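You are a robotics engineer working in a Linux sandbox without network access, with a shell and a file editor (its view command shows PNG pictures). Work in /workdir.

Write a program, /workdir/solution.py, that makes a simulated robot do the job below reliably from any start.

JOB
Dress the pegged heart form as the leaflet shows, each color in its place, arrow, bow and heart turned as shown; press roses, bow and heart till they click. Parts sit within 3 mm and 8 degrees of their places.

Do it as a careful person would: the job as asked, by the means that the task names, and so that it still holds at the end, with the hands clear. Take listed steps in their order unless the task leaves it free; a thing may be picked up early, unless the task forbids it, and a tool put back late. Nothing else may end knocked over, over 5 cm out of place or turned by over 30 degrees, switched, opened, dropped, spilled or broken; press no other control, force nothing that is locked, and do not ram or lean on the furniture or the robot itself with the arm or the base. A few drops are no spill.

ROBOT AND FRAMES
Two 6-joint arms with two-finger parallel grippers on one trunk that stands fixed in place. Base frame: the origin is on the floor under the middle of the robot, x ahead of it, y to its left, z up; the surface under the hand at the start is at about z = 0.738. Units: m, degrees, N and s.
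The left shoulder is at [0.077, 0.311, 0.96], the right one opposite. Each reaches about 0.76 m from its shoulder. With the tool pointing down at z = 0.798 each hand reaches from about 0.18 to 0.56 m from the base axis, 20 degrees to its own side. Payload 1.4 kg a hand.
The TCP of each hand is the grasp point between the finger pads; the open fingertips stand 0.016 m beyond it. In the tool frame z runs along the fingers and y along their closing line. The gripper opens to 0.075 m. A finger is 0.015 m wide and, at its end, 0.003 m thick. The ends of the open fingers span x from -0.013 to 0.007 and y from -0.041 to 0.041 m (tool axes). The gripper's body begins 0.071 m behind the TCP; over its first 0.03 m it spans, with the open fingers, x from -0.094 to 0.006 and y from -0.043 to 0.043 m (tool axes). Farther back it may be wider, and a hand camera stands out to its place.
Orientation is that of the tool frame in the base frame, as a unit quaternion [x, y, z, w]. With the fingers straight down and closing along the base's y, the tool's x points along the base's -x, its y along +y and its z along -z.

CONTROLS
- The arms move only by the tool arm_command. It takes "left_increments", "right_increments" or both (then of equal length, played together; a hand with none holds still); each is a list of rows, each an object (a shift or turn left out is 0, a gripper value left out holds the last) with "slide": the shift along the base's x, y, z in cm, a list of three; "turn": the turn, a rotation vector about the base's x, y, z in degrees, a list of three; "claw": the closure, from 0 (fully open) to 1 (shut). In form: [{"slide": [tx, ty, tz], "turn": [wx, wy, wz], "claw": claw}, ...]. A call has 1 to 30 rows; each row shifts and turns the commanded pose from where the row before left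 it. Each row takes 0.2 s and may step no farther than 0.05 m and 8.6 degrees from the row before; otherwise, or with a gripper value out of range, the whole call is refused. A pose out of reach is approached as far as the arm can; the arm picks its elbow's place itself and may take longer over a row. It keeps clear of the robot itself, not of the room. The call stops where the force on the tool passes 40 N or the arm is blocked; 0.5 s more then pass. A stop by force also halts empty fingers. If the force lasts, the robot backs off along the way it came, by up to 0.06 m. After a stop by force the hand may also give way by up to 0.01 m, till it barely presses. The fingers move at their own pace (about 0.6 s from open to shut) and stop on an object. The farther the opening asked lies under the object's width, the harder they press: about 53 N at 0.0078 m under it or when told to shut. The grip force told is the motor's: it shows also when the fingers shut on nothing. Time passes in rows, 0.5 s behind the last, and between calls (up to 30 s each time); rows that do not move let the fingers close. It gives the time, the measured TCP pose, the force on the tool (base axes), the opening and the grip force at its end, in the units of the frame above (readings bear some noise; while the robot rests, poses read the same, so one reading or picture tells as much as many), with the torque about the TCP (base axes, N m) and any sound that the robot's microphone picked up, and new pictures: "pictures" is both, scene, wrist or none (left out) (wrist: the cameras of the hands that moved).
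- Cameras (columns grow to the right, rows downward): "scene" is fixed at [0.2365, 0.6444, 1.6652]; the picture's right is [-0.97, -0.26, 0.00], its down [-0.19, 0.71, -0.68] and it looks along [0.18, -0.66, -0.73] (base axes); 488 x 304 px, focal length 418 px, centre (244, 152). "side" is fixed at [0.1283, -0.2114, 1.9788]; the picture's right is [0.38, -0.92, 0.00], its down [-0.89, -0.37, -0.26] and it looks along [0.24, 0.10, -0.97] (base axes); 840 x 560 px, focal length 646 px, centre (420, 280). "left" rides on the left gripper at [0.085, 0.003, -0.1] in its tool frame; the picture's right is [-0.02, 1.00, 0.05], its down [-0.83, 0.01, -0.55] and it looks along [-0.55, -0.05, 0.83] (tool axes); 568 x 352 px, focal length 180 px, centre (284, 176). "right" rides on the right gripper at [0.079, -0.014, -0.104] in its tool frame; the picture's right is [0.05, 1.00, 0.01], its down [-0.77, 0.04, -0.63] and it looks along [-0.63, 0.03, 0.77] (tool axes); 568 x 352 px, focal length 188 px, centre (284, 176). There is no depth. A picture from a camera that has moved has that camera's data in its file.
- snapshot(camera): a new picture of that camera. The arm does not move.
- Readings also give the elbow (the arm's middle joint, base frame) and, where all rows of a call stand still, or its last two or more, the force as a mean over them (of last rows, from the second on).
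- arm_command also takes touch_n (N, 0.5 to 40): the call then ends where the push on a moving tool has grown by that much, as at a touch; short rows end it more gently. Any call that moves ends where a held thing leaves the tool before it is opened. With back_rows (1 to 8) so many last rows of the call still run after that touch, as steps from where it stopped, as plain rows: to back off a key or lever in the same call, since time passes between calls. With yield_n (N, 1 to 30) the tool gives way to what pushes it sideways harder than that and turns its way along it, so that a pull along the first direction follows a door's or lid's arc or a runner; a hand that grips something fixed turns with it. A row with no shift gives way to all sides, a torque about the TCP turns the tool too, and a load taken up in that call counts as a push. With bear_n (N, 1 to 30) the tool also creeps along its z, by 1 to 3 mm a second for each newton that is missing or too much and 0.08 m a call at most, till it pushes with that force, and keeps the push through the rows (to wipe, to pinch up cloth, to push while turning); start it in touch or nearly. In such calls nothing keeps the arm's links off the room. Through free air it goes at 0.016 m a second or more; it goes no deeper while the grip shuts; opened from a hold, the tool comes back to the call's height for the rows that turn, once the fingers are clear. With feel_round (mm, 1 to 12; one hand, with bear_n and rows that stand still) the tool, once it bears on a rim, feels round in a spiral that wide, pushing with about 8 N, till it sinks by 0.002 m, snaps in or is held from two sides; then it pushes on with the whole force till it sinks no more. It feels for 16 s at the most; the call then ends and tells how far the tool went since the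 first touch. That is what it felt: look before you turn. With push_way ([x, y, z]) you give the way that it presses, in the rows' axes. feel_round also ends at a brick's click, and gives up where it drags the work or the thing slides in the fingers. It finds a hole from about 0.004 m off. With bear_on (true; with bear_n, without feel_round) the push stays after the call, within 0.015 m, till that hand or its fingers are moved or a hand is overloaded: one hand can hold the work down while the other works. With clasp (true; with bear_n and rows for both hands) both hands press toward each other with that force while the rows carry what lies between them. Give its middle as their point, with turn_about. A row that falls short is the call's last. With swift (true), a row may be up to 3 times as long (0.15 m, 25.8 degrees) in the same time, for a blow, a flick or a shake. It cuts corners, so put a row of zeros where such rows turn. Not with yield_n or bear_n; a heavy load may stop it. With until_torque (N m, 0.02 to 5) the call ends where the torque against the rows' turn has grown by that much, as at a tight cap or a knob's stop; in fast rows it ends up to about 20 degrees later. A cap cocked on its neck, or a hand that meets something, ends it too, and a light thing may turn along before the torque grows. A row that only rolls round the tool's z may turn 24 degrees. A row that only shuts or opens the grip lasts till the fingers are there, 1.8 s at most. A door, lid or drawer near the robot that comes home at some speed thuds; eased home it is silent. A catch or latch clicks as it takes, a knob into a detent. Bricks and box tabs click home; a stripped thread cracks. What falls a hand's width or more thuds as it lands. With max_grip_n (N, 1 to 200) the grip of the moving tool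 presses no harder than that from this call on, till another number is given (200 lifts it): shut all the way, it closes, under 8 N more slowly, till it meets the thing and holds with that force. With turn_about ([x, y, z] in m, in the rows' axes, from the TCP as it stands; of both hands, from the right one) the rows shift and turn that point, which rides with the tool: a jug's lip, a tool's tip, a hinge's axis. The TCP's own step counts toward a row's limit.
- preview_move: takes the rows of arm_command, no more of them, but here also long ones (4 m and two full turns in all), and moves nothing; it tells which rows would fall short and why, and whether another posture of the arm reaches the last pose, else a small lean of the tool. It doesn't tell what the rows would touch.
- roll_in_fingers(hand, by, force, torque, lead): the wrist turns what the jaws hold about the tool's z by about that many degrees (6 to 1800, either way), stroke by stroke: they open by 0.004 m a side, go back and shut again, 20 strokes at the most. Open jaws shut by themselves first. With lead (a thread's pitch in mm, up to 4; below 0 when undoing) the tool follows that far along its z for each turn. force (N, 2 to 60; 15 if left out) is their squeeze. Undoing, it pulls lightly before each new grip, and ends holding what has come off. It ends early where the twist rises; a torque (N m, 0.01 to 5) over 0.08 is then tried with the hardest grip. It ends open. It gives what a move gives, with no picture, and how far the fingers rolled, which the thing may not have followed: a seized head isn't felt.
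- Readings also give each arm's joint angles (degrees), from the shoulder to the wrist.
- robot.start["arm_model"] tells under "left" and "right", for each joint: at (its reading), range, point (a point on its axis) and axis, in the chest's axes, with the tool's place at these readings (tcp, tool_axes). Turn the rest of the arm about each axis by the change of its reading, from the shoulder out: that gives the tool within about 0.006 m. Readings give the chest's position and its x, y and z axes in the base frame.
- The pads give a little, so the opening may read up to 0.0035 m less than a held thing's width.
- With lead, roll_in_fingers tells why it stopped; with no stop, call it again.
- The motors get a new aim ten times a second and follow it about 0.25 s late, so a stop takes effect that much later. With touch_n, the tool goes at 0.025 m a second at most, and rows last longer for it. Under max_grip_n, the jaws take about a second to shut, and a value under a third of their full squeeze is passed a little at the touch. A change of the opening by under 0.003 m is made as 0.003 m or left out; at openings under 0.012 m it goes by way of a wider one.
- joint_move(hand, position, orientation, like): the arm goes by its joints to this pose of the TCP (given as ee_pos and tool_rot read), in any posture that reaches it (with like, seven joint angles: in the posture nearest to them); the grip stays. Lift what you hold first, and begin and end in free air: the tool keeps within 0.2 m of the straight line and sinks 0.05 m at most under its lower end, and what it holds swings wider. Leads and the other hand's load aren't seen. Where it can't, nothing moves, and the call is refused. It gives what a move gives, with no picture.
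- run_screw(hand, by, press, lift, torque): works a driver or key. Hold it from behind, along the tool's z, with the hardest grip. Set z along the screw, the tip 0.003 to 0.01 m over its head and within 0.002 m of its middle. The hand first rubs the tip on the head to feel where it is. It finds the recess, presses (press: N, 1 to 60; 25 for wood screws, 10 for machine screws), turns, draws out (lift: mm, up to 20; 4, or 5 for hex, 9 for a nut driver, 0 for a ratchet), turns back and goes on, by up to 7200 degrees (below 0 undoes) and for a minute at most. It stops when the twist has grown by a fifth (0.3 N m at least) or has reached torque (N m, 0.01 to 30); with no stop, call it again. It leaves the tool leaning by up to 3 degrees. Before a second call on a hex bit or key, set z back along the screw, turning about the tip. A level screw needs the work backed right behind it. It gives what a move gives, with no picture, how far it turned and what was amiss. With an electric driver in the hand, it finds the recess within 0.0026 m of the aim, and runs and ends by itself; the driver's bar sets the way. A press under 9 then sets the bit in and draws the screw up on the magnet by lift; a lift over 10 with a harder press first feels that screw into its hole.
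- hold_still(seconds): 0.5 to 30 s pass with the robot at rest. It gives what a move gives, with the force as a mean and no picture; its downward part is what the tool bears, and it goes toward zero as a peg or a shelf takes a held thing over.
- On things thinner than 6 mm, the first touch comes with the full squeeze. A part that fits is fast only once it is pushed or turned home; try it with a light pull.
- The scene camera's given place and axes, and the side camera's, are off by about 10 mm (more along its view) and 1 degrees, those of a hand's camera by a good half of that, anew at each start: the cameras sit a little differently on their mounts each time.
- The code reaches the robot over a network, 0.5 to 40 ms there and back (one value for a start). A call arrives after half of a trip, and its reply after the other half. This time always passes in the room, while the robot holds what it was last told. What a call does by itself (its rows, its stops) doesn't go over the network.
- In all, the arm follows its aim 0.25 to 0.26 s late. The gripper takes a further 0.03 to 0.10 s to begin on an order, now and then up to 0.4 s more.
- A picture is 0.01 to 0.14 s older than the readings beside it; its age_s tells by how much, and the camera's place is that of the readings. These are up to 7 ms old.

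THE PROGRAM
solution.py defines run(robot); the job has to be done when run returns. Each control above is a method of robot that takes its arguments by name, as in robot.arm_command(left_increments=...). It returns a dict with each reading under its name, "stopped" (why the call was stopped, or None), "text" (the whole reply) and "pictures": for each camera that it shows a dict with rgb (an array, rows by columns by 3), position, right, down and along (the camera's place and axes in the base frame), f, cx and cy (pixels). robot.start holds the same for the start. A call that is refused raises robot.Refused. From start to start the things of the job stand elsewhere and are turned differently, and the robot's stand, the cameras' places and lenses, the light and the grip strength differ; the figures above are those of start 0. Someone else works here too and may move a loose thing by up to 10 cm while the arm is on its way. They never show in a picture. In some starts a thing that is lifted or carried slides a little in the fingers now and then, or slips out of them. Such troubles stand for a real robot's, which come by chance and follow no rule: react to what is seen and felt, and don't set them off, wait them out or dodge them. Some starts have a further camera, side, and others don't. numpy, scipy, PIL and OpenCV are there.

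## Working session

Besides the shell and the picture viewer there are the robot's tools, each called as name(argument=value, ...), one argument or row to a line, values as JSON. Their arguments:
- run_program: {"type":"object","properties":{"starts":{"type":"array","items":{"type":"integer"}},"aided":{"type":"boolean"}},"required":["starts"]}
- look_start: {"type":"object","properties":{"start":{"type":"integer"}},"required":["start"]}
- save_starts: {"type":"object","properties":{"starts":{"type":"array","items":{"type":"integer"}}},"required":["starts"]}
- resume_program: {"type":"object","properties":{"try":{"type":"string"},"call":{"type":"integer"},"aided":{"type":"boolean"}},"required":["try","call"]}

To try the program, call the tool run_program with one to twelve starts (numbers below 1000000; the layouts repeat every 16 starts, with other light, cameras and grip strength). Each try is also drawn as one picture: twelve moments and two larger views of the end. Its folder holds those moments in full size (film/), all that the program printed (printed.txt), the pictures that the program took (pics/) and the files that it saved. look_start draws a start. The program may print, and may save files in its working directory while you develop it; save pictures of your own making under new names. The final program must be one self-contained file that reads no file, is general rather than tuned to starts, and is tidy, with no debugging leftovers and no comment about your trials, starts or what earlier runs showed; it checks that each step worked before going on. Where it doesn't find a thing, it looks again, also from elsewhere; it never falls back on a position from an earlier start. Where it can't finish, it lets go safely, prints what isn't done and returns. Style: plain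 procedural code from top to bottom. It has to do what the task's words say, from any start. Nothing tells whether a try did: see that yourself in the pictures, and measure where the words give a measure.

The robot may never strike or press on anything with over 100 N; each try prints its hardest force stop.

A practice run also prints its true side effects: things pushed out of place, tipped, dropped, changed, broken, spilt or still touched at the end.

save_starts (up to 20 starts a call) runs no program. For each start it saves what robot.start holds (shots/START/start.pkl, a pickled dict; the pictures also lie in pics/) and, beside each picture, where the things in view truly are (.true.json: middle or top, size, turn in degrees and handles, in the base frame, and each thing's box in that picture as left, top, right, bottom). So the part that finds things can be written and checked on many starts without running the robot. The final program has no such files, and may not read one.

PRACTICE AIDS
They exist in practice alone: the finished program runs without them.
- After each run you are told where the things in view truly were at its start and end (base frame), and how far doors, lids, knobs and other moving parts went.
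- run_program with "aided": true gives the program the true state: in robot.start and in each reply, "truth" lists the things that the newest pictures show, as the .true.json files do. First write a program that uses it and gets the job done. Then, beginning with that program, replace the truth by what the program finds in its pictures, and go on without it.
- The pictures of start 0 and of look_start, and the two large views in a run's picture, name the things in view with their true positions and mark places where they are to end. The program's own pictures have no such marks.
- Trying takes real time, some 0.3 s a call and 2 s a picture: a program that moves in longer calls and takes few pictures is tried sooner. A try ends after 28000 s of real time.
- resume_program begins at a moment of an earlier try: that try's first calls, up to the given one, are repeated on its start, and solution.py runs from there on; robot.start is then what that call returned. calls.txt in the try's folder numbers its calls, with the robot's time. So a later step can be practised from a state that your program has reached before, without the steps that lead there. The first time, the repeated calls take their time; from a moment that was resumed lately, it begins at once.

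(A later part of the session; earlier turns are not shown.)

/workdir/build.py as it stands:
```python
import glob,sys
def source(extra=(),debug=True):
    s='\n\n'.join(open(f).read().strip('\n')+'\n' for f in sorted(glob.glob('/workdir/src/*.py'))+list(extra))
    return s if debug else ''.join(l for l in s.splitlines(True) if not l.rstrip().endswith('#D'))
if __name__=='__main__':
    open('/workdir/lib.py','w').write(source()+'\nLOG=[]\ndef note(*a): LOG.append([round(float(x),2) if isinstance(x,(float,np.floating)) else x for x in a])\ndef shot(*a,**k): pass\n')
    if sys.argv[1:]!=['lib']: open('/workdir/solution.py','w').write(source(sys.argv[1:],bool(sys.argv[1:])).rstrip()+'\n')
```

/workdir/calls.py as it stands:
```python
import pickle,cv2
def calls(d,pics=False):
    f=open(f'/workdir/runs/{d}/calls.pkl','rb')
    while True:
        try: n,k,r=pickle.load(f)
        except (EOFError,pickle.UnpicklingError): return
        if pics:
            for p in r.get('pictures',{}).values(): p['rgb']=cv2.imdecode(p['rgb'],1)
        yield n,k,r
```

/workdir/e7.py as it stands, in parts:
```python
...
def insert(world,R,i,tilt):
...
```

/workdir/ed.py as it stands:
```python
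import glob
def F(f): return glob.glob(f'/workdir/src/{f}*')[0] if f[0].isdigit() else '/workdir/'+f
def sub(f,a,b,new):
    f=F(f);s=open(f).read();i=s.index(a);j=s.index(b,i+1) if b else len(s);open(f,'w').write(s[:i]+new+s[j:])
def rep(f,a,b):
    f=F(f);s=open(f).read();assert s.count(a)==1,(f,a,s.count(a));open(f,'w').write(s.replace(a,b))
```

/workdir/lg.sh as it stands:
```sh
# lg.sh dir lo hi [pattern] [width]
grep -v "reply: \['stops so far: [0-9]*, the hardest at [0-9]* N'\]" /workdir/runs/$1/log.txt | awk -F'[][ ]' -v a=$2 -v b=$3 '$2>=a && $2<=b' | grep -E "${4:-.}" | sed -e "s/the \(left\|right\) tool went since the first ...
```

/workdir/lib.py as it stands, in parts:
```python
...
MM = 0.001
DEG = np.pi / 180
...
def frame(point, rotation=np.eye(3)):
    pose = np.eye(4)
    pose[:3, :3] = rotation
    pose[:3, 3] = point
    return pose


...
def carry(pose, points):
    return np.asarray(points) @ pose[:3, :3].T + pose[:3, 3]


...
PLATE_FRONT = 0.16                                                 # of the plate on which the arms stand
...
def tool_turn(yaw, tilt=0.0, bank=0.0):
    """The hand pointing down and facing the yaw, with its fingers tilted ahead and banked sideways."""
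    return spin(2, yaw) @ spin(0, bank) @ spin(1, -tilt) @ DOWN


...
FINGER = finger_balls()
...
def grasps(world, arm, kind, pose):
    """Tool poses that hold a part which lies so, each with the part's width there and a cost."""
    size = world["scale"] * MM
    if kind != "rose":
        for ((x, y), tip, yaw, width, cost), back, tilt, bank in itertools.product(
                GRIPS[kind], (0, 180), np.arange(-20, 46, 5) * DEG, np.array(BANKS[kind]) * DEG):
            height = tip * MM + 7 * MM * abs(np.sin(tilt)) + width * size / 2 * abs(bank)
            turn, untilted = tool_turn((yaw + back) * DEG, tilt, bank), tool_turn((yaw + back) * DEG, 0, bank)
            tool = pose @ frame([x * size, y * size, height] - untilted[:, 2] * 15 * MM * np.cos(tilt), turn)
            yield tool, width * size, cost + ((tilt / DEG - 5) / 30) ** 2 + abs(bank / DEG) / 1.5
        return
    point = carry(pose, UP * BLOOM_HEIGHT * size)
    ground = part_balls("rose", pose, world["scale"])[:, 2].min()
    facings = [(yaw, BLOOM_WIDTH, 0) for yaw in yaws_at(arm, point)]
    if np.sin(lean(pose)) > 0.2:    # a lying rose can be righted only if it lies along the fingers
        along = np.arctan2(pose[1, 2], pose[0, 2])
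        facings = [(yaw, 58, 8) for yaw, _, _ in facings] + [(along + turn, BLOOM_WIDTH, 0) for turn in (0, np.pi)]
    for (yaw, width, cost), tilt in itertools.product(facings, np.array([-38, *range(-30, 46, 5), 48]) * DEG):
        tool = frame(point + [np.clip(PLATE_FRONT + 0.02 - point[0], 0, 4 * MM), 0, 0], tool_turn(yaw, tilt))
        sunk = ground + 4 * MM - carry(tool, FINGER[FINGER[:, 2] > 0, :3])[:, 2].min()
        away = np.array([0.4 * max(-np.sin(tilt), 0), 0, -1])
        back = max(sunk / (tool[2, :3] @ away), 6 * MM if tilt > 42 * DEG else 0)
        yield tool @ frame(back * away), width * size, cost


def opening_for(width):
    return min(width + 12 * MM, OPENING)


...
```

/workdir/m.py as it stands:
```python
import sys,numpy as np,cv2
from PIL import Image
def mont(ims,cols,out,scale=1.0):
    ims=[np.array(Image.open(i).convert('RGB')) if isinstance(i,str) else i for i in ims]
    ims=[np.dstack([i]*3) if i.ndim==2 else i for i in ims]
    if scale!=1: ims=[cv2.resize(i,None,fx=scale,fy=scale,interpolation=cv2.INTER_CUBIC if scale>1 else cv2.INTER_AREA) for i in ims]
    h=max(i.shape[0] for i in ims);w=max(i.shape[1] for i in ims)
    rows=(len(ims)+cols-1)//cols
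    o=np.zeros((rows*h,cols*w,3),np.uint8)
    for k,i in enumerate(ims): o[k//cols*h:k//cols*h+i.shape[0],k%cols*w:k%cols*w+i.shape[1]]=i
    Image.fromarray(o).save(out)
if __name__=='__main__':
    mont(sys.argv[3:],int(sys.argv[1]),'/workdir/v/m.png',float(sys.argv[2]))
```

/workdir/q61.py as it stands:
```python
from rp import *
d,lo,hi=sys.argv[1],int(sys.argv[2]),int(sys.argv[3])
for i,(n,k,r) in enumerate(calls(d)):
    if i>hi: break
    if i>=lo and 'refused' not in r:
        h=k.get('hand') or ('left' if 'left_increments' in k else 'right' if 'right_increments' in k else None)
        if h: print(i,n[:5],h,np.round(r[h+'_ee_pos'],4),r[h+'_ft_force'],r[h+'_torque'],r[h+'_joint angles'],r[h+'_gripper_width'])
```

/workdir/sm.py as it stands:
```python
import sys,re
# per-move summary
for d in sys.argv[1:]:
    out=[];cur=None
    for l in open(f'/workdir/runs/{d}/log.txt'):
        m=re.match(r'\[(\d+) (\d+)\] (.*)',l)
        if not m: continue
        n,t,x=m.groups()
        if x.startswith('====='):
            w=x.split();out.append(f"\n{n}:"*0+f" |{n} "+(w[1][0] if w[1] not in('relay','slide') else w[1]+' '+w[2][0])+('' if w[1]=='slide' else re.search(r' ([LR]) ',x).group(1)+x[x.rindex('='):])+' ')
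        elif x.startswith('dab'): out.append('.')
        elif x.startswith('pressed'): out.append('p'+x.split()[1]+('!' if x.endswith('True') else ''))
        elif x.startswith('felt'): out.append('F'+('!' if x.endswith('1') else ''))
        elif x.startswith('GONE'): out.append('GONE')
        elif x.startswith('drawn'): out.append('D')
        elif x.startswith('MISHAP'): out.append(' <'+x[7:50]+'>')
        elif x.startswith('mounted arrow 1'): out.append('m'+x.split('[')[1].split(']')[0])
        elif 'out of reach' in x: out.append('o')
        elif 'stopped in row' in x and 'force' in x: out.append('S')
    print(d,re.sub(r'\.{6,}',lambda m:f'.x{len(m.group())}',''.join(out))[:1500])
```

View /workdir/v/m.png

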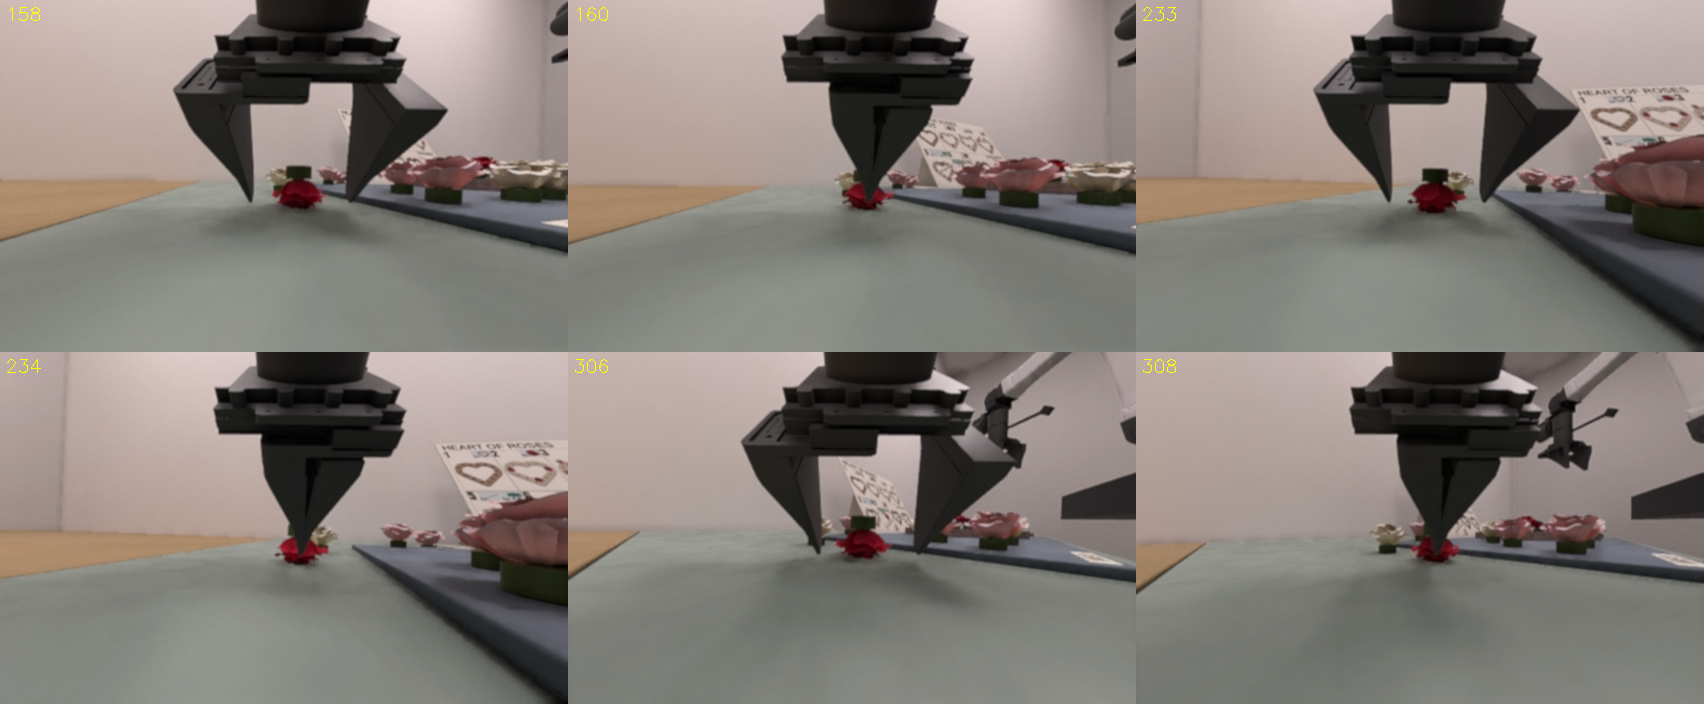

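```bash
cd /workdir && cat > e44.py <<'E'
from ed import *
sub('60','        tool = frame(point + [np.clip(PLATE_FRONT','def opening_for','''        tool = frame(point + [np.clip(PLATE_FRONT + 0.02 - point[0], 0, 4 * MM), 0, 0], tool_turn(yaw, tilt))
        tool = tool @ frame([0, 0, -6 * MM * (tilt > 42 * DEG)])
        sunk = max(ground + 4 * MM - carry(tool, FINGER[FINGER[:, 2] > 0, :3])[:, 2].min(), 0)
        away = np.array([-0.55 * np.sin(tilt), 0, -1])    # this keeps the bloom's middle between the pads' edges
        yield tool @ frame(away * sunk / (tool[2, :3] @ away)), width * size, cost


''')
E
PYTHONPATH=. python3 e44.py; python3 build.py lib; ./lg.sh 033_start1610 380 622 "=====|MISHAP|grip|found arrow|drawn" 140 | awk '/arrow/{on=1} on' | head -16; ./lg.sh 033_start2010 380 622 "=====|MISHAP|found arrow|GONE" 140 | head -12; ./lg.sh 033_start2027 80 622 "slide form|form again|MISHAP|GONE" 140; python3 sm.py 033_start{1606,2006,2022,2011,2027,2013,2003} | sed -e 's/|[0-9]* /|/g' -e 's/p[0-9]*!/!/g' -e 's/\[[^]]*\]//g' | tr -s ' '
```

```text
[384 797] MISHAP the arrow sits askew in the fingers
[387 806] grip [-0.01 0.2 0.01] 0.9106 [ 0.14 -0.13 1.1 0. 0.18 -0.02] 0.7059 slide 0.7172 0.014 
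[449 909] found arrow [ 33.85 -50.93 74.79] -172 0 0.5734
[449 909] ===== arrow [ 33.85 -50.93] R tilt-15>-15 roll39>114 w16 x43 bank0 =4.9
[455 926] grip [-0.82 1.37 -0.23] 0.9111 [ 0.02 -0.1 2.61 0. -0.56 -0.54] 0.8079 slide 3.2979 0.014 
[458 935] grip [-0.41 0.03 -0.15] -0.4215 [-0.46 0.32 -2.74 -0. 0.76 0.04] 0.8529 slide 3.8826 0.014 
[458 935] MISHAP the arrow sits askew in the fingers
[461 944] grip [-0.15 -0.02 -0.05] -0.1459 [-0.17 0.25 -1.13 0. 0.38 0.09] 0.7079 slide 1.683 0.014 
[524 1050] found arrow [ 33.76 -50.75 74.79] -172 0 0.302
[524 1050] ===== arrow [ 33.76 -50.75] R tilt-15>-15 roll39>114 w16 x43 bank0 =6.9
[524 1050] ===== relay arrow [ 33.76 -50.75] R tilt5>5 roll36>-87 w16 x-62 bank0 =1.8 [ 42.88 -52.31] 0.0
[531 1082] grip [-2.46 0.53 -0.34] 0.5834 [-0.39 1.22 -0.92 -0. -0.34 -0.02] 1.0 slide 30.2211 0.014 
[535 1093] grip [ 0.96 -0.13 0.14] 0.8867 [-0.79 0.17 1.03 0. -0.1 -0.29] 0.9939 slide 51.8591 0.014 
[539 1100] ===== arrow [ 42.81 -52.01] R tilt-0>0 roll80>-60 w16 x-43 bank0 =0.7
[545 1116] grip [-0.21 1.08 -0.03] 0.8932 [ 0.29 0.42 1.06 0. -0.13 -0.21] 0.8913 slide 1.7366 0.014 
[548 1124] grip [-0.25 0.24 -0.1 ] 0.6873 [ 0.07 0.36 -1.69 -0. -0.32 0.04] 0.9358 slide 0.8158 0.014 
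[392 820] ===== arrow [ 34.23 -51.14] R tilt-20>-20 roll38>113 w16 x43 bank0 =4.0
[465 1021] ===== arrow [ 38.17 -20.2 ] R tilt1>-0 roll-61>-59 w16 x-43 bank0 =0.7
[468 1032] GONE ['arrow']
[482 1067] found arrow [ 67.79 -52.31 73.95] -43 0 0.1464
[482 1067] MISHAP no way to take the arrow
[536 1161] found arrow [ 38.25 -21.2 76.74] -44 0 0.8114
[536 1161] ===== arrow [ 38.25 -21.2 ] R tilt-0>-0 roll-59>-59 w16 x-43 bank0 =0.7
[564 1241] ===== bow [ 44.67 -41.03] R tilt10>10 roll75>75 w20 x-0 bank0 =3.7
[585 1280] ===== heart [ 31.7 -40.17] R tilt-0>-0 roll-48>-36 w42 x-6 bank0 =0.8
[90 163] ===== slide form right [ 0.41 -0.09 0.77] [-27.71 -16. 0. 0. 0. -0. ]
[107 230] form again 0.58 [ -36.78 -52.49 -769.53 0. 0. -0. ]
033_start1606 |slide f |rR=1.5 .! |rL=0.8 .x7! |rL=0.7 .! |cR=0.6 .! |cL=1.4 .! |cL=0.8 ..! |cL=1.4 .! |pR=1.5 .! |pL=3.7 ...! |pL=1.3 ...! |pR=2.7 .x12! |aR=9.6 Fm0.82 |bR=13.8 |relay bR=10.1 0.0 |bR=5.5 ..! |hR=0.9 .x16F.x9!
033_start2006 |slide f |rR=1.5 .! |rL=0.8 .! |rL=0.8 ..! |cR=0.6 ..! |cL=1.4 .! |cL=0.8 .! |cL=1.4 .! |pR=1.5 .! |pL=3.8 .x11! |pL=1.3 .! |pR=2.6 .! |aR=9.6 FFFm1.18 |bR=15.3 |relay bR=10.3 0.0 |bR=5.0 .! |hR=0.9 ....!
033_start2022 |slide f |rR=1.5 .! |rL=0.8 .! |rL=0.8 ...! |cR=0.6 .! |cL=1.4 ....! |cL=0.8 .! |cL=1.4 .! |pR=1.4 GONE |pR=6.7 |relay pL=3.5 0.0 |pR=2.8 .! |pL=4.3 .! |pR=2.2 .! |relay pL=2.1 0.0 |pL=0.8 .! |aR=9.8 Fm1.2 |bR=15.7 |relay bR=10.4 0.0 |bR=5.0 .! |hR=1.0 .x7!
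033_start2011 |slide f |rR=0.6 GONE |rR=0.6 .! |rL=1.0 .! |rL=1.0 .! |cR=1.3 .! |cL=1.1 ..! |cR=2.6 .! |relay cR=8.6 90.0 |relay cR=1.8 0.0 |cR=0.7 ....! |pR=3.0 ...! |pL=3.3 ...! |pR=5.9 ....! |relay pL=2.8 0.0 |pR=1.1 .! |aR=6.0 Fm2.26 |bR=13.8 |relay bR=9.1 0.0 |bR=4.1 ..! |hR=0.7 .....!
033_start2027 |slide f |rR=0.6 .! |rL=1.1 .x14! |rL=1.3 .! |cR=1.3 ...! |cL=1.2 .! |cR=2.8 .x6! |relay cR=8.8 90.0 |relay cL=1.8 0.0 |cR=1.0 .! |pR=1.3 .! |pR=3.0 .! |pR=6.8 |relay pL=1.2 0.0 |pR=0.7 .! |pL=1.7 .! |relay aR=5.0 0.0 |aR=2.5 Fm7.62 |aR=0.4 Fm1.05 |bR=13.8 |relay bR=8.9 0.0 |bR=3.9 ...! |hR=0.7 .x9!
033_start2013 |slide f |rR=2.1 .x6! |rR=0.8 ...! |relay rL=7.5 96.0 GONE |relay rL=7.3 96.0 |relay rR=5.8 0.0 |rL=4.1 .x7! |cR=1.1 .! |cR=1.3 .....! |cL=3.6 ...! |relay cL=6.4 96.0 |relay cR=4.4 0.0 |cR=2.9 .....! |pR=1.2 ...! |pR=1.4 .x9! |pR=3.3 ...! |pL=7.8 |relay pR=2.1 0.0 |pR=1.5 .! |aR=2.7 Fm3.12 |bR=3.7 ...! |hR=1.6 .x12!
033_start2003 |rR=1.5 .! |rL=1.1 .! |rL=4.2 .x9! |cR=0.8 .! |cL=0.6 .! |cL=0.6 ..! |cL=1.5 ...! |pR=1.0 ...! |pL=0.8 .! |pL=0.8 ..! |relay pL=6.9 90.0 |relay pL=1.9 0.0 |pL=0.8 GONE |pL=0.8 .! |aR=1.1 DFm2.95 |bR=3.3 ....! |hR=13.8 |relay hR=3.1 0.0 |hR=0.8 ...!
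```

```bash
cd /workdir && python3 q61.py 033_start2027 90 101 | cut -c1-100,130-; rm -f v/m.png; python3 - <<'E'
import sys
sys.path.insert(0,'/workdir')
from calls import *
from m import mont
ims=[]
for d,want in (('033_start2027',range(89,103)),('033_start1610',(384,458)),('033_start2010',(465,468))):
    n0=len(ims)
    for i,(n,k,r) in enumerate(calls(d)):
        if i in want:
            for p in r.get('pictures',{}).values():
                if len(ims)-n0<2:
                    im=cv2.imdecode(p['rgb'],1)[::-1,::-1].copy();cv2.putText(im,d[9:]+' '+str(i),(5,20),0,.6,(255,255,0));ims.append(im)
        if i>max(want): break
mont(ims,3,'v/m.png')
E
./lg.sh 033_start2010 392 470 "LOWER|mounted|sight" 140
```

```text
90 arm_c left [ 0.4  -0.08  0.9 ] [-2.9, 2.8, -0.6] [-0.02, -0.04, 0.01] [40.6, 50.3, 0.0, 53.0, 61.
91 joint left [ 0.4  -0.08  0.9 ] [-0.6, -0.1, 0.0] [0.0, -0.02, -0.02] [40.7, 50.2, 0.0, 53.2, 61.4
92 arm_c left [0.24 0.49 0.99] [0.4, -0.6, -0.1] [-0.01, -0.01, 0.03] [-46.2, 10.9, 0.0, 91.0, 81.3,
93 joint right [ 0.25 -0.49  0.99] [0.3, 0.3, -0.4] [0.0, -0.04, 0.0] [-46.3, 11.4, 0.0, 90.1, 80.1,
94 arm_c right [ 0.4  -0.08  0.82] [0.6, 0.0, 0.7] [0.03, 0.01, 0.01] [32.3, 37.5, 0.0, 90.6, 43.7, 
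95 arm_c right [ 0.4  -0.08  0.77] [-1.4, -0.4, 0.0] [0.03, -0.03, -0.03] [32.3, 42.8, 0.0, 94.5, 34
96 arm_c right [ 0.4  -0.09  0.77] [-1.1, -0.6, -0.2] [-0.15, -0.13, -0.05] [32.2, 42.8, 0.0, 94.5, 
97 arm_c right [ 0.38 -0.1   0.77] [0.7, 0.0, -1.4] [0.1, -0.13, 0.05] [32.2, 37.4, 0.0, 104.6, 28.3
98 arm_c right [ 0.38 -0.1   0.77] [2.8, 1.4, -0.2] [0.24, -0.1, 0.18] [32.2, 37.1, 0.0, 104.6, 29.2
99 arm_c right [ 0.37 -0.1   0.77] [1.5, -0.4, -2.9] [0.24, -0.08, 0.25] [32.3, 36.9, 0.0, 104.6, 30
100 arm_c right [ 0.37 -0.11  0.77] [0.9, 0.3, 0.0] [0.04, -0.02, 0.04] [32.3, 36.9, 0.0, 104.6, 32.
101 arm_c right [ 0.37 -0.1   0.82] [0.5, 0.7, -1.1] [0.02, -0.02, 0.01] [32.0, 31.2, 0.0, 100.6, 41
[392 820] mounted pink rose 1 [0.] 0.6692
[394 827] sight [-0.98 4.11 -0.02] 0.8594 [ 0.86 3.65 6.22 -0.24] 0.9388
[395 829] sight [-2.51 -1.59 -0.65] 0.8574 [-1.28 -1.4 -0.55 -0.09] 0.9291
[396 831] sight [0. 0.51 0.04] 0.684 [-0.08 0.44 -2.36 -0.08] 0.9219
[410 870] LOWERED 0 [11.93 -1.35 7.94 -1.38 -1.63 -0.24] [-0.7 0.4 3.5]
[421 901] LOWERED 1 [ 4.93 1.38 6.17 -3.85 -1.13 -1.6 ] [-1.3 1.5 3.3]
[429 927] LOWERED 2 [11.9 -4.53 7.64 0.14 -4.74 -0.09] [-0.6 -0.9 0.6]
[439 956] LOWERED 3 [ 2.91 -3.28 6.72 0.08 -4.3 -1.1 ] [-0.1 -1.5 1.5]
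[452 988] LOWERED 4 [ 3.76 -2.25 7.94 0.38 -3.43 -0.81] [ 0.4 -0.8 0.3]
[463 1018] LOWERED 5 [ 0.63 -2.88 6.25 -5.64 0.13 -1.16] [-1.2 1. 3.9]
[465 1021] mounted arrow 1 [13.59] 0.1798
[468 1032] sight [-0.99 -8.41 0.35] 0.5304 [ 0.56 -13.25 1.51 -1.72] 0.2482
```

View /workdir/v/m.png

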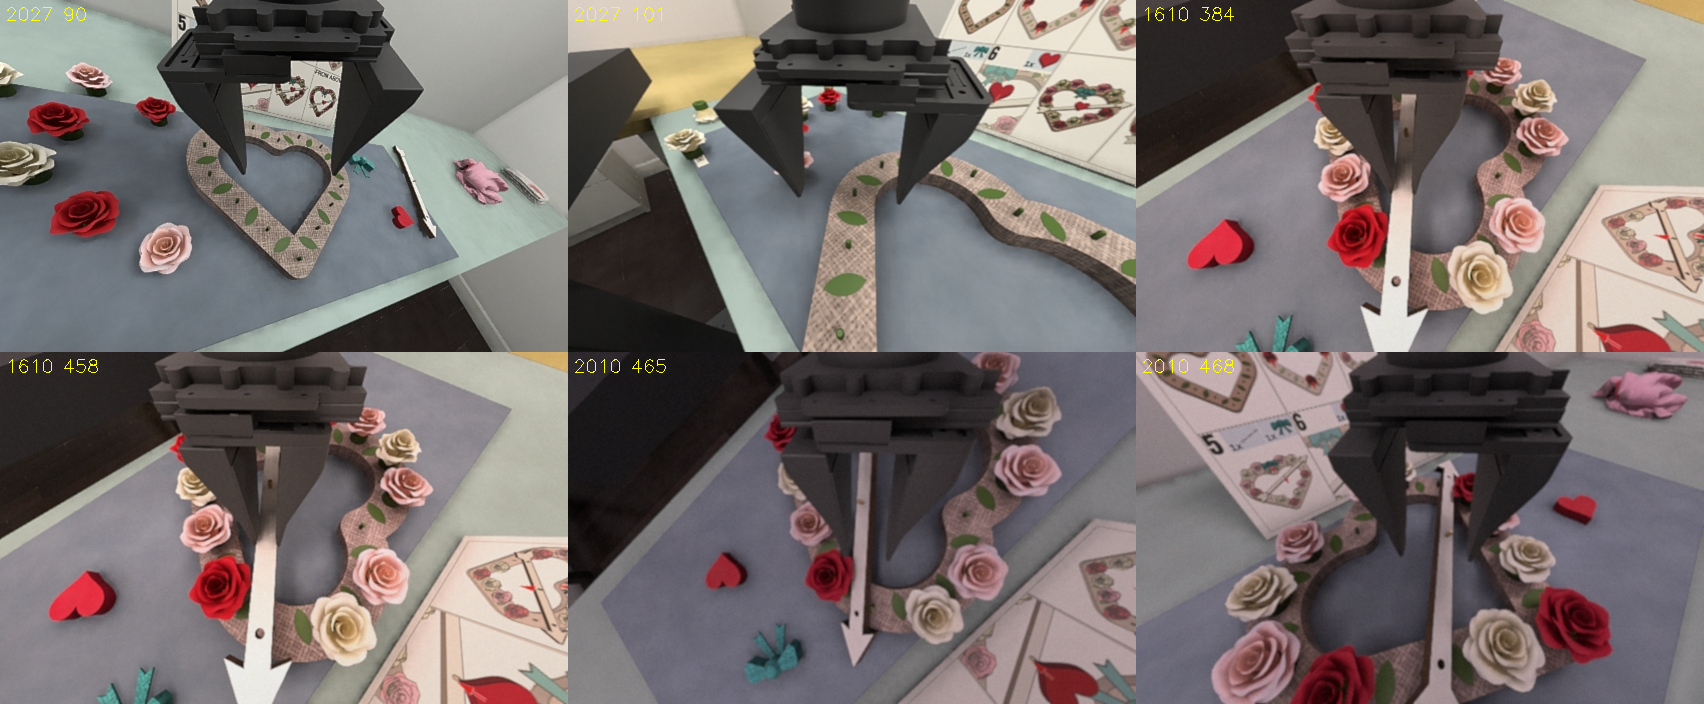

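```bash
cd /workdir && ls && wc -l src/* && cat src/60_plan.py
```

```text
W.py
__pycache__
a1.py
bowv.pkl
build.py
c1.py
c2.py
c3.py
c4.py
c5.py
calls.py
col.pkl
dabs.pkl
dev.py
e1.py
e2.py
e20.py
e3.py
e30.py
e31.py
e32.py
e4.py
e40.py
e41.py
e42.py
e43.py
e44.py
e5.py
e6.py
e7.py
e8.py
e9.py
e_res.py
ed.py
eps.pkl
f0.py
f1.py
f2.py
f3.py
f4.py
fake.py
formavg.npy
fviews.pkl
g0.py
g1.py
g2.py
gcams.pkl
gfit.pkl
k0.py
kin.py
last.sh
leaf.py
leaf2.py
leaf3.py
lg.sh
lib.py
log.txt
m.py
mont.py
o0.pkl
o1
o1.pkl
o1.txt
o2
o2.txt
p1.py
p2.py
p3.py
pics
plot.py
q1.py
q10.py
q11.py
q12.py
q13.py
q14.py
q15.py
q16.py
q17.py
q18.py
q19.py
q2.py
q20.py
q21.py
q22.py
q23.py
q24.py
q25.py
q3.py
q30.py
q31.py
q32.py
q33.py
q34.py
q35.py
q36.py
q4.py
q40.py
q41.py
q42.py
q43.py
q44.py
q45.py
q46.py
q47.py
q48.py
q49.py
q5.py
q50.py
q51.py
q52.py
q53.py
q54.py
q55.py
q56.py
q57.py
q58.py
q59.py
q6.py
q60.py
q61.py
q62.py
q63.py
q64.py
q65.py
q66.py
q67.py
q68.py
q69.py
q7.py
q70.py
q71.py
q72.py
q73.py
q74.py
q75.py
q76.py
q77.py
q78.py
q79.py
q8.py
q80.py
q81.py
q82.py
q83.py
q9.py
res.sh
rp.py
runs
shots
sights
sm.py
solution.py
src
src_v2
src_v3
src_v4
src_v5
src_v6
src_v7
start0
strain.pkl
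t1.py
tr.py
tt.py
v
vis.py
worlds
wviews.pkl
   110 src/10_base.py
    88 src/15_shapes.py
   229 src/20_arm.py
   153 src/25_space.py
   212 src/30_vision.py
   139 src/40_calib.py
   109 src/45_survey.py
   132 src/50_parts.py
   270 src/55_find.py
   266 src/60_plan.py
   270 src/70_handle.py
   137 src/80_job.py
  2115 total

# ---------------------------------------------------------------- choosing grasps

# Ways to grip the flat parts: the point between the fingers (mm), the fingertips' height, the hand's heading
# in the part's frame, the part's width there, and a cost.
GRIPS = {"heart": [((0, 0), 4, 0, 45, 5), ((-6.2, 3.3), 4, 44.4, 44, 0), ((6.2, 3.3), 4, -44.4, 44, 0),
                   ((0, 9), 4, 90, 51, 0.8)],
         "bow": [((0, 0), 6.5, 0, 21, 0), ((0, 0), 6.5, 15, 21, 0.4), ((0, 0), 6.5, -15, 21, 0.4),
                 ((24.7, -3.5), 6, -32, 20, 2.5), ((-24.7, -3.5), 6, 32, 20, 2.5)],
         "arrow": [((x, 0), 3.5, 0, 16.4, 0) for x in (0, 25, -25, 45, -45, 65, -65)],
         "form": [((a + b) / 2, -15, np.arctan2(*(b - a)[::-1]) / DEG, 2 * HALF_BAND, 0)
                  for a, b in zip(PEGS[[1, 2, 3, 4, 9, 10, 11, 12]], PEGS[[2, 3, 4, 5, 10, 11, 12, 13]])]}
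# Banked sideways, the hand reaches farther.
BANKS = {"form": (0,), "heart": (0,), "bow": (0, 15, -15, 20, -20), "arrow": (0, 9, -9)}


def yaws_at(arm, point):
    """The ways that the hand can face over a point."""
    return (np.round(bearing(arm, point) / (15 * DEG)) + np.arange(-7, 8)) * 15 * DEG


def grasps(world, arm, kind, pose):
    """Tool poses that hold a part which lies so, each with the part's width there and a cost."""
    size = world["scale"] * MM
    if kind != "rose":
        for ((x, y), tip, yaw, width, cost), back, tilt, bank in itertools.product(
                GRIPS[kind], (0, 180), np.arange(-20, 46, 5) * DEG, np.array(BANKS[kind]) * DEG):
            height = tip * MM + 7 * MM * abs(np.sin(tilt)) + width * size / 2 * abs(bank)
            turn, untilted = tool_turn((yaw + back) * DEG, tilt, bank), tool_turn((yaw + back) * DEG, 0, bank)
            tool = pose @ frame([x * size, y * size, height] - untilted[:, 2] * 15 * MM * np.cos(tilt), turn)
            yield tool, width * size, cost + ((tilt / DEG - 5) / 30) ** 2 + abs(bank / DEG) / 1.5
        return
    point = carry(pose, UP * BLOOM_HEIGHT * size)
    ground = part_balls("rose", pose, world["scale"])[:, 2].min()
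    facings = [(yaw, BLOOM_WIDTH, 0) for yaw in yaws_at(arm, point)]
    if np.sin(lean(pose)) > 0.2:    # a lying rose can be righted only if it lies along the fingers
        along = np.arctan2(pose[1, 2], pose[0, 2])
        facings = [(yaw, 58, 8) for yaw, _, _ in facings] + [(along + turn, BLOOM_WIDTH, 0) for turn in (0, np.pi)]
    for (yaw, width, cost), tilt in itertools.product(facings, np.array([-38, *range(-30, 46, 5), 48]) * DEG):
        tool = frame(point + [np.clip(PLATE_FRONT + 0.02 - point[0], 0, 4 * MM), 0, 0], tool_turn(yaw, tilt))
        tool = tool @ frame([0, 0, -6 * MM * (tilt > 42 * DEG)])
        sunk = max(ground + 4 * MM - carry(tool, FINGER[FINGER[:, 2] > 0, :3])[:, 2].min(), 0)
        away = np.array([-0.55 * np.sin(tilt), 0, -1])    # this keeps the bloom's middle between the pads' edges
        yield tool @ frame(away * sunk / (tool[2, :3] @ away)), width * size, cost


def opening_for(width):
    return min(width + 12 * MM, OPENING)


def best_opening(world, arm, part, tool, width):
    """The opening that leaves the fingers the most room, both inside and outside."""
    blocks, joints = obstacles(world, arm, (part, *world["arms"].values())), readings_for(arm, tool)

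    def crowding(opening):
        gaps = np.r_[(opening - width) / 2, gaps_to(blocks, arm_balls(arm, joints, opening)[:2 * len(FINGER)])]
        return np.exp(-gaps / (4 * MM)).sum() + 2 * opening
    return min(np.linspace(opening_for(width), OPENING, 12), key=crowding)


def withdrawn(tool, height):
    """The tool pose lifted, and if it is close to the robot's base plate, also moved away from that."""
    return frame([height * (tool[0, 3] < PLATE_FRONT + 0.035), 0, height]) @ tool


def awkwardness(arm, blocks, tool, width):
    """The cost of coming down to a tool pose; infinite where the arm can't."""
    joints = readings_for(arm, tool)
    room = np.minimum(joints - LOWEST, HIGHEST - joints) - np.array([2, 2, 2, 4, 4, 4]) * DEG
    if room.min() < 0:
        return np.inf
    balls = arm_balls(arm, joints, opening_for(width))
    gaps = gaps_to(blocks, balls)
    near, lifts = blocks[gaps < 0.06], [(withdrawn(tool, height) - tool)[:, 3] for height in (0.012, 0.025, 0.04)]
    # The robot itself keeps the hand off its plate, as if the fingers were wide open.
    wide = hand_balls(chain(arm, joints)[0], OPENING)
    gaps[PLATE_BLOCK] = min(gaps[PLATE_BLOCK], gaps_to([blocks[PLATE_BLOCK]], wide)[0] - 1.5 * MM)
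    # All but the fingertips keep above the board's height, wherever they are.
    rear = balls[balls[:, 3] > 0]
    gaps[TABLE_BLOCK] = min(gaps[TABLE_BLOCK], gaps_to([blocks[TABLE_BLOCK]], rear)[0] - BOARD_THICKNESS)
    if gaps.min() < 1 * MM or min(gaps_to(near, balls + lift).min() for lift in lifts) < 1 * MM:
        return np.inf
    failures = sum(np.exp(-norm(between(tool, pose) / np.repeat([0.04, 20 * DEG], 3)) ** 2) for pose in arm["failures"])
    # A stretched elbow counts most, as the arm then can't be steered finely.
    return (3 * np.exp(-gaps / (4 * MM)).sum() + 2 * failures + np.exp(-room / (10 * DEG)) @ [1, 1, 12, 1, 1, 1]
            + 0.3 * (joints[5] / (90 * DEG)) ** 2 + (joints[4] / (40 * DEG)) ** 2)


def holds(world, arm, part, pose):
    """The ways for an arm to pick up a part that lies so, cheapest first: cost, tool pose, width."""
    blocks, best = obstacles(world, arm, (part, *world["arms"].values())), {}
    for index, (tool, width, cost) in enumerate(grasps(world, arm, part["kind"], pose)):
        cost += awkwardness(arm, blocks, tool, width)
        key = tuple(np.round(pose[:3, 2] @ tool[:3, :3] * 20)) if part["kind"] == "rose" else index
        if cost < best.get(key, (np.inf,))[0]:
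            best[key] = cost, tool, width
    return sorted(best.values(), key=lambda hold: hold[0])


def setting(arm, blocks, kind, grip, width, target):
    """The best way to bring a held part to a target: the cost, and the part's pose, which for a rose may be turned."""
    targets = [target]
    if kind == "rose":
        ahead = heading(target @ inv(grip)) + np.pi
        targets = [nudged(target, np.r_[0, 0, 0, 0, 0, yaw - ahead]) for yaw in yaws_at(arm, target[:3, 3])]
    return min(((awkwardness(arm, blocks, each @ inv(grip), width), each) for each in targets), key=lambda way: way[0])


def slant_of(grip):
    """The hand's tilt at which a rose that it holds so is upright."""
    return np.arctan2(-grip[0, 2], -grip[2, 2])


def grip_on(kind, tool, pose):
    """How a part that lies so will sit in the fingers; a flat one turns its sides square to them."""
    grip = inv(tool) @ pose
    if kind in ("rose", "bow"):
        return grip
    pivot, turn = 10 * MM * UP, rotation_of(np.cross(grip[:3, 2], unit(grip[:3, 2] * [1, 0, 1])))
    return frame(pivot, turn) @ frame(-pivot) @ grip


def handicap(world, arm, kind, grip):
    """The cost of seating a part that is held so: the camera has to look down on it and see a rose's socket under the
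    bloom or both holes of the arrow, and a bow stays level only between level fingers."""
    slant = slant_of(grip) / DEG
    if kind == "rose":
        if not 3 < slant < 50:
            return np.inf
        return ((slant - 22) / (18 if slant > 22 else 10)) ** 2 + max(slant - 38, 0) / 4
    if kind == "arrow":
        _, down, along = carry(inv(arm["mount"]) @ grip, layers(ARROW_HOLES, ARROW_TOP) * world["scale"] * MM).T
        margin = arm["field"] - np.abs(np.arctan2(down, along)).max()
        return ((grip[0, 3] + 0.045) / 0.04) ** 2 + 8 * ramp(margin, 9 * DEG, 0) ** 2
    return 40 * abs(grip[1, 2]) + max(slant - 30, 0) / 4


def direct_move(world, part, pose, target):
    """The best way for one arm to take a part from a pose to its place, or None."""
    moves = []
    for arm in world["arms"].values() if lean(pose) < 15 * DEG else ():
        blocks = obstacles(world, arm, (part, *world["arms"].values()))
        for cost, tool, width in holds(world, arm, part, pose):
            grip = grip_on(part["kind"], tool, pose)
            cost += handicap(world, arm, part["kind"], grip)
            if cost < min([move["cost"] for move in moves], default=np.inf):
                extra, goal = setting(arm, blocks, part["kind"], grip, width, target)
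                if extra < np.inf:
                    moves.append(dict(cost=cost + extra, arm=arm, part=part, hold=inv(pose) @ tool, width=width,
                                      goal=goal))
    return min(moves, key=lambda move: move["cost"], default=None)


def free_spots(world, part):
    """Level poses on the board or the table with room round them for this part, in random order."""
    kind, chance = part["kind"], world["chance"]
    blocks = np.delete(obstacles(world, world["arms"]["left"], (part, *world["arms"].values())), TABLE_BLOCK, 0)
    low, high = world["board outline"].min(0) - 0.12, world["board outline"].max(0) + 0.12
    for point in layers(chance.uniform(low, high, (12000, 2)), 0):
        pose = frame(point + ground_height(world, point) * UP, spin(2, chance.uniform(0, 2 * np.pi)))
        balls = part_balls(kind, pose, world["scale"])
        rim = cv2.convexHull(np.float32(balls[:, :2]))[:, 0]
        on_board = depth_in(world["board outline"], point) > (0.035 if kind == "rose" else 0.05)
        beside = all(depth_in(world["board outline"], corner) < -0.012 for corner in rim)
        on_table = all(depth_in(world["table outline"], corner) > 0.05 for corner in rim)
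        if (on_board or beside) and on_table and gaps_to(blocks, balls).min() > 0.022:
            yield pose


def laying(world, arm, blocks, part, grip, width, spot):
    """The best way to set a held part down at a spot: the cost, its pose when let go, and that in which it will lie.

    A rose is set upright, one that is upset turned far enough to tip onto its side, or else it is laid as it lay."""
    if part["kind"] != "rose":
        return awkwardness(arm, blocks, spot @ inv(grip), width), spot, spot
    upset, slant = lean(part["pose"]) > 115 * DEG, slant_of(grip)
    pose = resting(world, "rose", spot[:3, 3], (spot @ part["pose"])[:3, :3])
    ways = [(awkwardness(arm, blocks, raised(pose, 2 * MM) @ inv(grip), width) + 12, pose, pose)]
    tilts = np.sign(slant) * (np.array([48, 42, 36, 30]) * DEG if upset else abs(slant) - np.array([0, 6]) * DEG)
    for tilt, turn in itertools.product(tilts, np.arange(-100, 101, 25) * DEG):
        pose = resting(world, "rose", spot[:3, 3], tool_turn(bearing(arm, spot[:3, 3]) + turn, tilt) @ grip[:3, :3])
        if lean(pose) < (103 if upset else 12) * DEG:
            cost = awkwardness(arm, blocks, raised(pose, 2 * MM) @ inv(grip), width)
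            cost += (lean(pose) / (80 * DEG)) ** 6 if upset else lean(pose) / (4 * DEG)
            tipped = spin(2, np.arctan2(pose[1, 2], pose[0, 2])) @ spin(1, 62 * DEG)
            ways.append((cost, pose, resting(world, "rose", spot[:3, 3], tipped) if upset else spot))
    return min(ways, key=lambda way: way[0])


def onward_cost(world, part, pose, target):
    """How hard it will be to go on with a part that lies so."""
    if lean(pose) > 15 * DEG:
        return min([cost + (slant_of(inv(tool) @ pose) / (30 * DEG)) ** 2 for arm in world["arms"].values()
                    for cost, tool, _ in holds(world, arm, part, pose)], default=np.inf)
    move = direct_move(world, part, pose, target)
    if move:
        return move["cost"]
    off = between(pose, target)
    return 30 + 30 * norm(off[:3]) + 10 * abs(off[5]) * (part["kind"] != "rose")


def relay_move(world, part, target):
    """The best way to put a part down where it can be taken better, or None."""
    pose, takings, moves = part["pose"], [], []
    for arm in world["arms"].values():
        blocks = obstacles(world, arm, (part, *world["arms"].values()))
        takings += [(cost, arm, blocks, tool, width) for cost, tool, width in holds(world, arm, part, pose)[:25]]
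    for spot in itertools.islice(free_spots(world, part), 250 if takings else 0):
        best = dict(cost=np.inf)
        for cost, arm, blocks, tool, width in sorted(takings, key=lambda taking: taking[0]):
            if cost + 1 < best["cost"] and norm((spot[:3, 3] - arm["base"])[:2]) < 0.66:
                extra, goal, rest = laying(world, arm, blocks, part, grip_on(part["kind"], tool, pose), width, spot)
                if cost + extra < best["cost"]:
                    best = dict(cost=cost + extra, arm=arm, part=part, hold=inv(pose) @ tool, width=width,
                                goal=goal, rest=rest)
        least = min([move["cost"] for move in moves], default=np.inf)
        if best["cost"] < np.inf:
            best["cost"] += 2 * norm(spot[:3, 3] - part["pose"][:3, 3])
            best["cost"] += onward_cost(world, part, best["rest"], target) if best["cost"] < least else 0
            moves.append(best)
        if len(moves) > max(20, 4 * least):
            break
    return min([move for move in moves if move["cost"] < np.inf], key=lambda move: move["cost"], default=None)


def place_of(world, spot):
    return frame(np.array(spot[:3]) * world["scale"] * MM, spin(2, spot[3]))


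def least_cost(world, part, seating=False):
    """The cost of the best hold on a part, for picking it up or for seating it."""
    return min([cost + (handicap(world, arm, part["kind"], inv(tool) @ part["pose"]) if seating else 0)
                for arm in world["arms"].values() for cost, tool, _ in holds(world, arm, part, part["pose"])] + [100])


def hardship(world, enough=np.inf):
    """How hard it is to reach the worst place on the form, or the loose part that the dressed form hems in most."""
    parts = [dict(kind=name.split()[-1], pose=world["form"] @ place_of(world, spot)) for name, spot in STEPS]
    dressed, bare = dict(world, parts=parts[:-3]), dict(world, parts=[], form=raised(world["form"], 1))
    places = (least_cost(dict(world, parts=parts[:i]), parts[i], True) for i in reversed(range(len(parts))))
    neighbours = (3 + least_cost(dressed, part) - least_cost(bare, part) for part in world["parts"]
                  if min(norm(part["pose"][:3, 3] - each["pose"][:3, 3]) for each in parts) < 0.18)
    worst = 0
    for cost in itertools.chain(places, neighbours):
        if (worst := max(worst, cost)) > enough:
            break
    return worst


def form_slide(world):
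    """The best way to slide the form a little, where that eases the job: arm, tool pose and motion; or None."""
    best, moves = hardship(world) - 1, []
    things, shifts = world["furniture"] + part_blocks(world, world["parts"]), circle(0.032, count=12)
    for turn, shift in itertools.product((0, 18, -18), shifts) if best > 4.2 else ():
        halfway, form = (nudged(world["form"], share * np.r_[shift, 0, 0, 0, turn * DEG]) for share in (0.5, 1))
        after, motion = dict(world, form=form), form @ inv(world["form"])
        room = min(gaps_to(things, part_balls("form", pose, world["scale"])).min() for pose in (halfway, form))
        bother = abs(turn) / 20 + np.exp(-room / 0.02)
        if room > 0.012 and best - bother > 3 and (cost := hardship(after, best - bother) + bother) < best:
            for arm in world["arms"].values():
                blocks = obstacles(after, arm, world["arms"].values())
                for extra, tool, width in holds(world, arm, dict(kind="form"), world["form"]):
                    if (extra := extra + awkwardness(arm, blocks, motion @ tool, width)) < 8:
                        best = cost
                        moves.append((3 * cost + extra, arm, tool, motion))
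    return min(moves, key=lambda move: move[0])[1:] if moves else None
```

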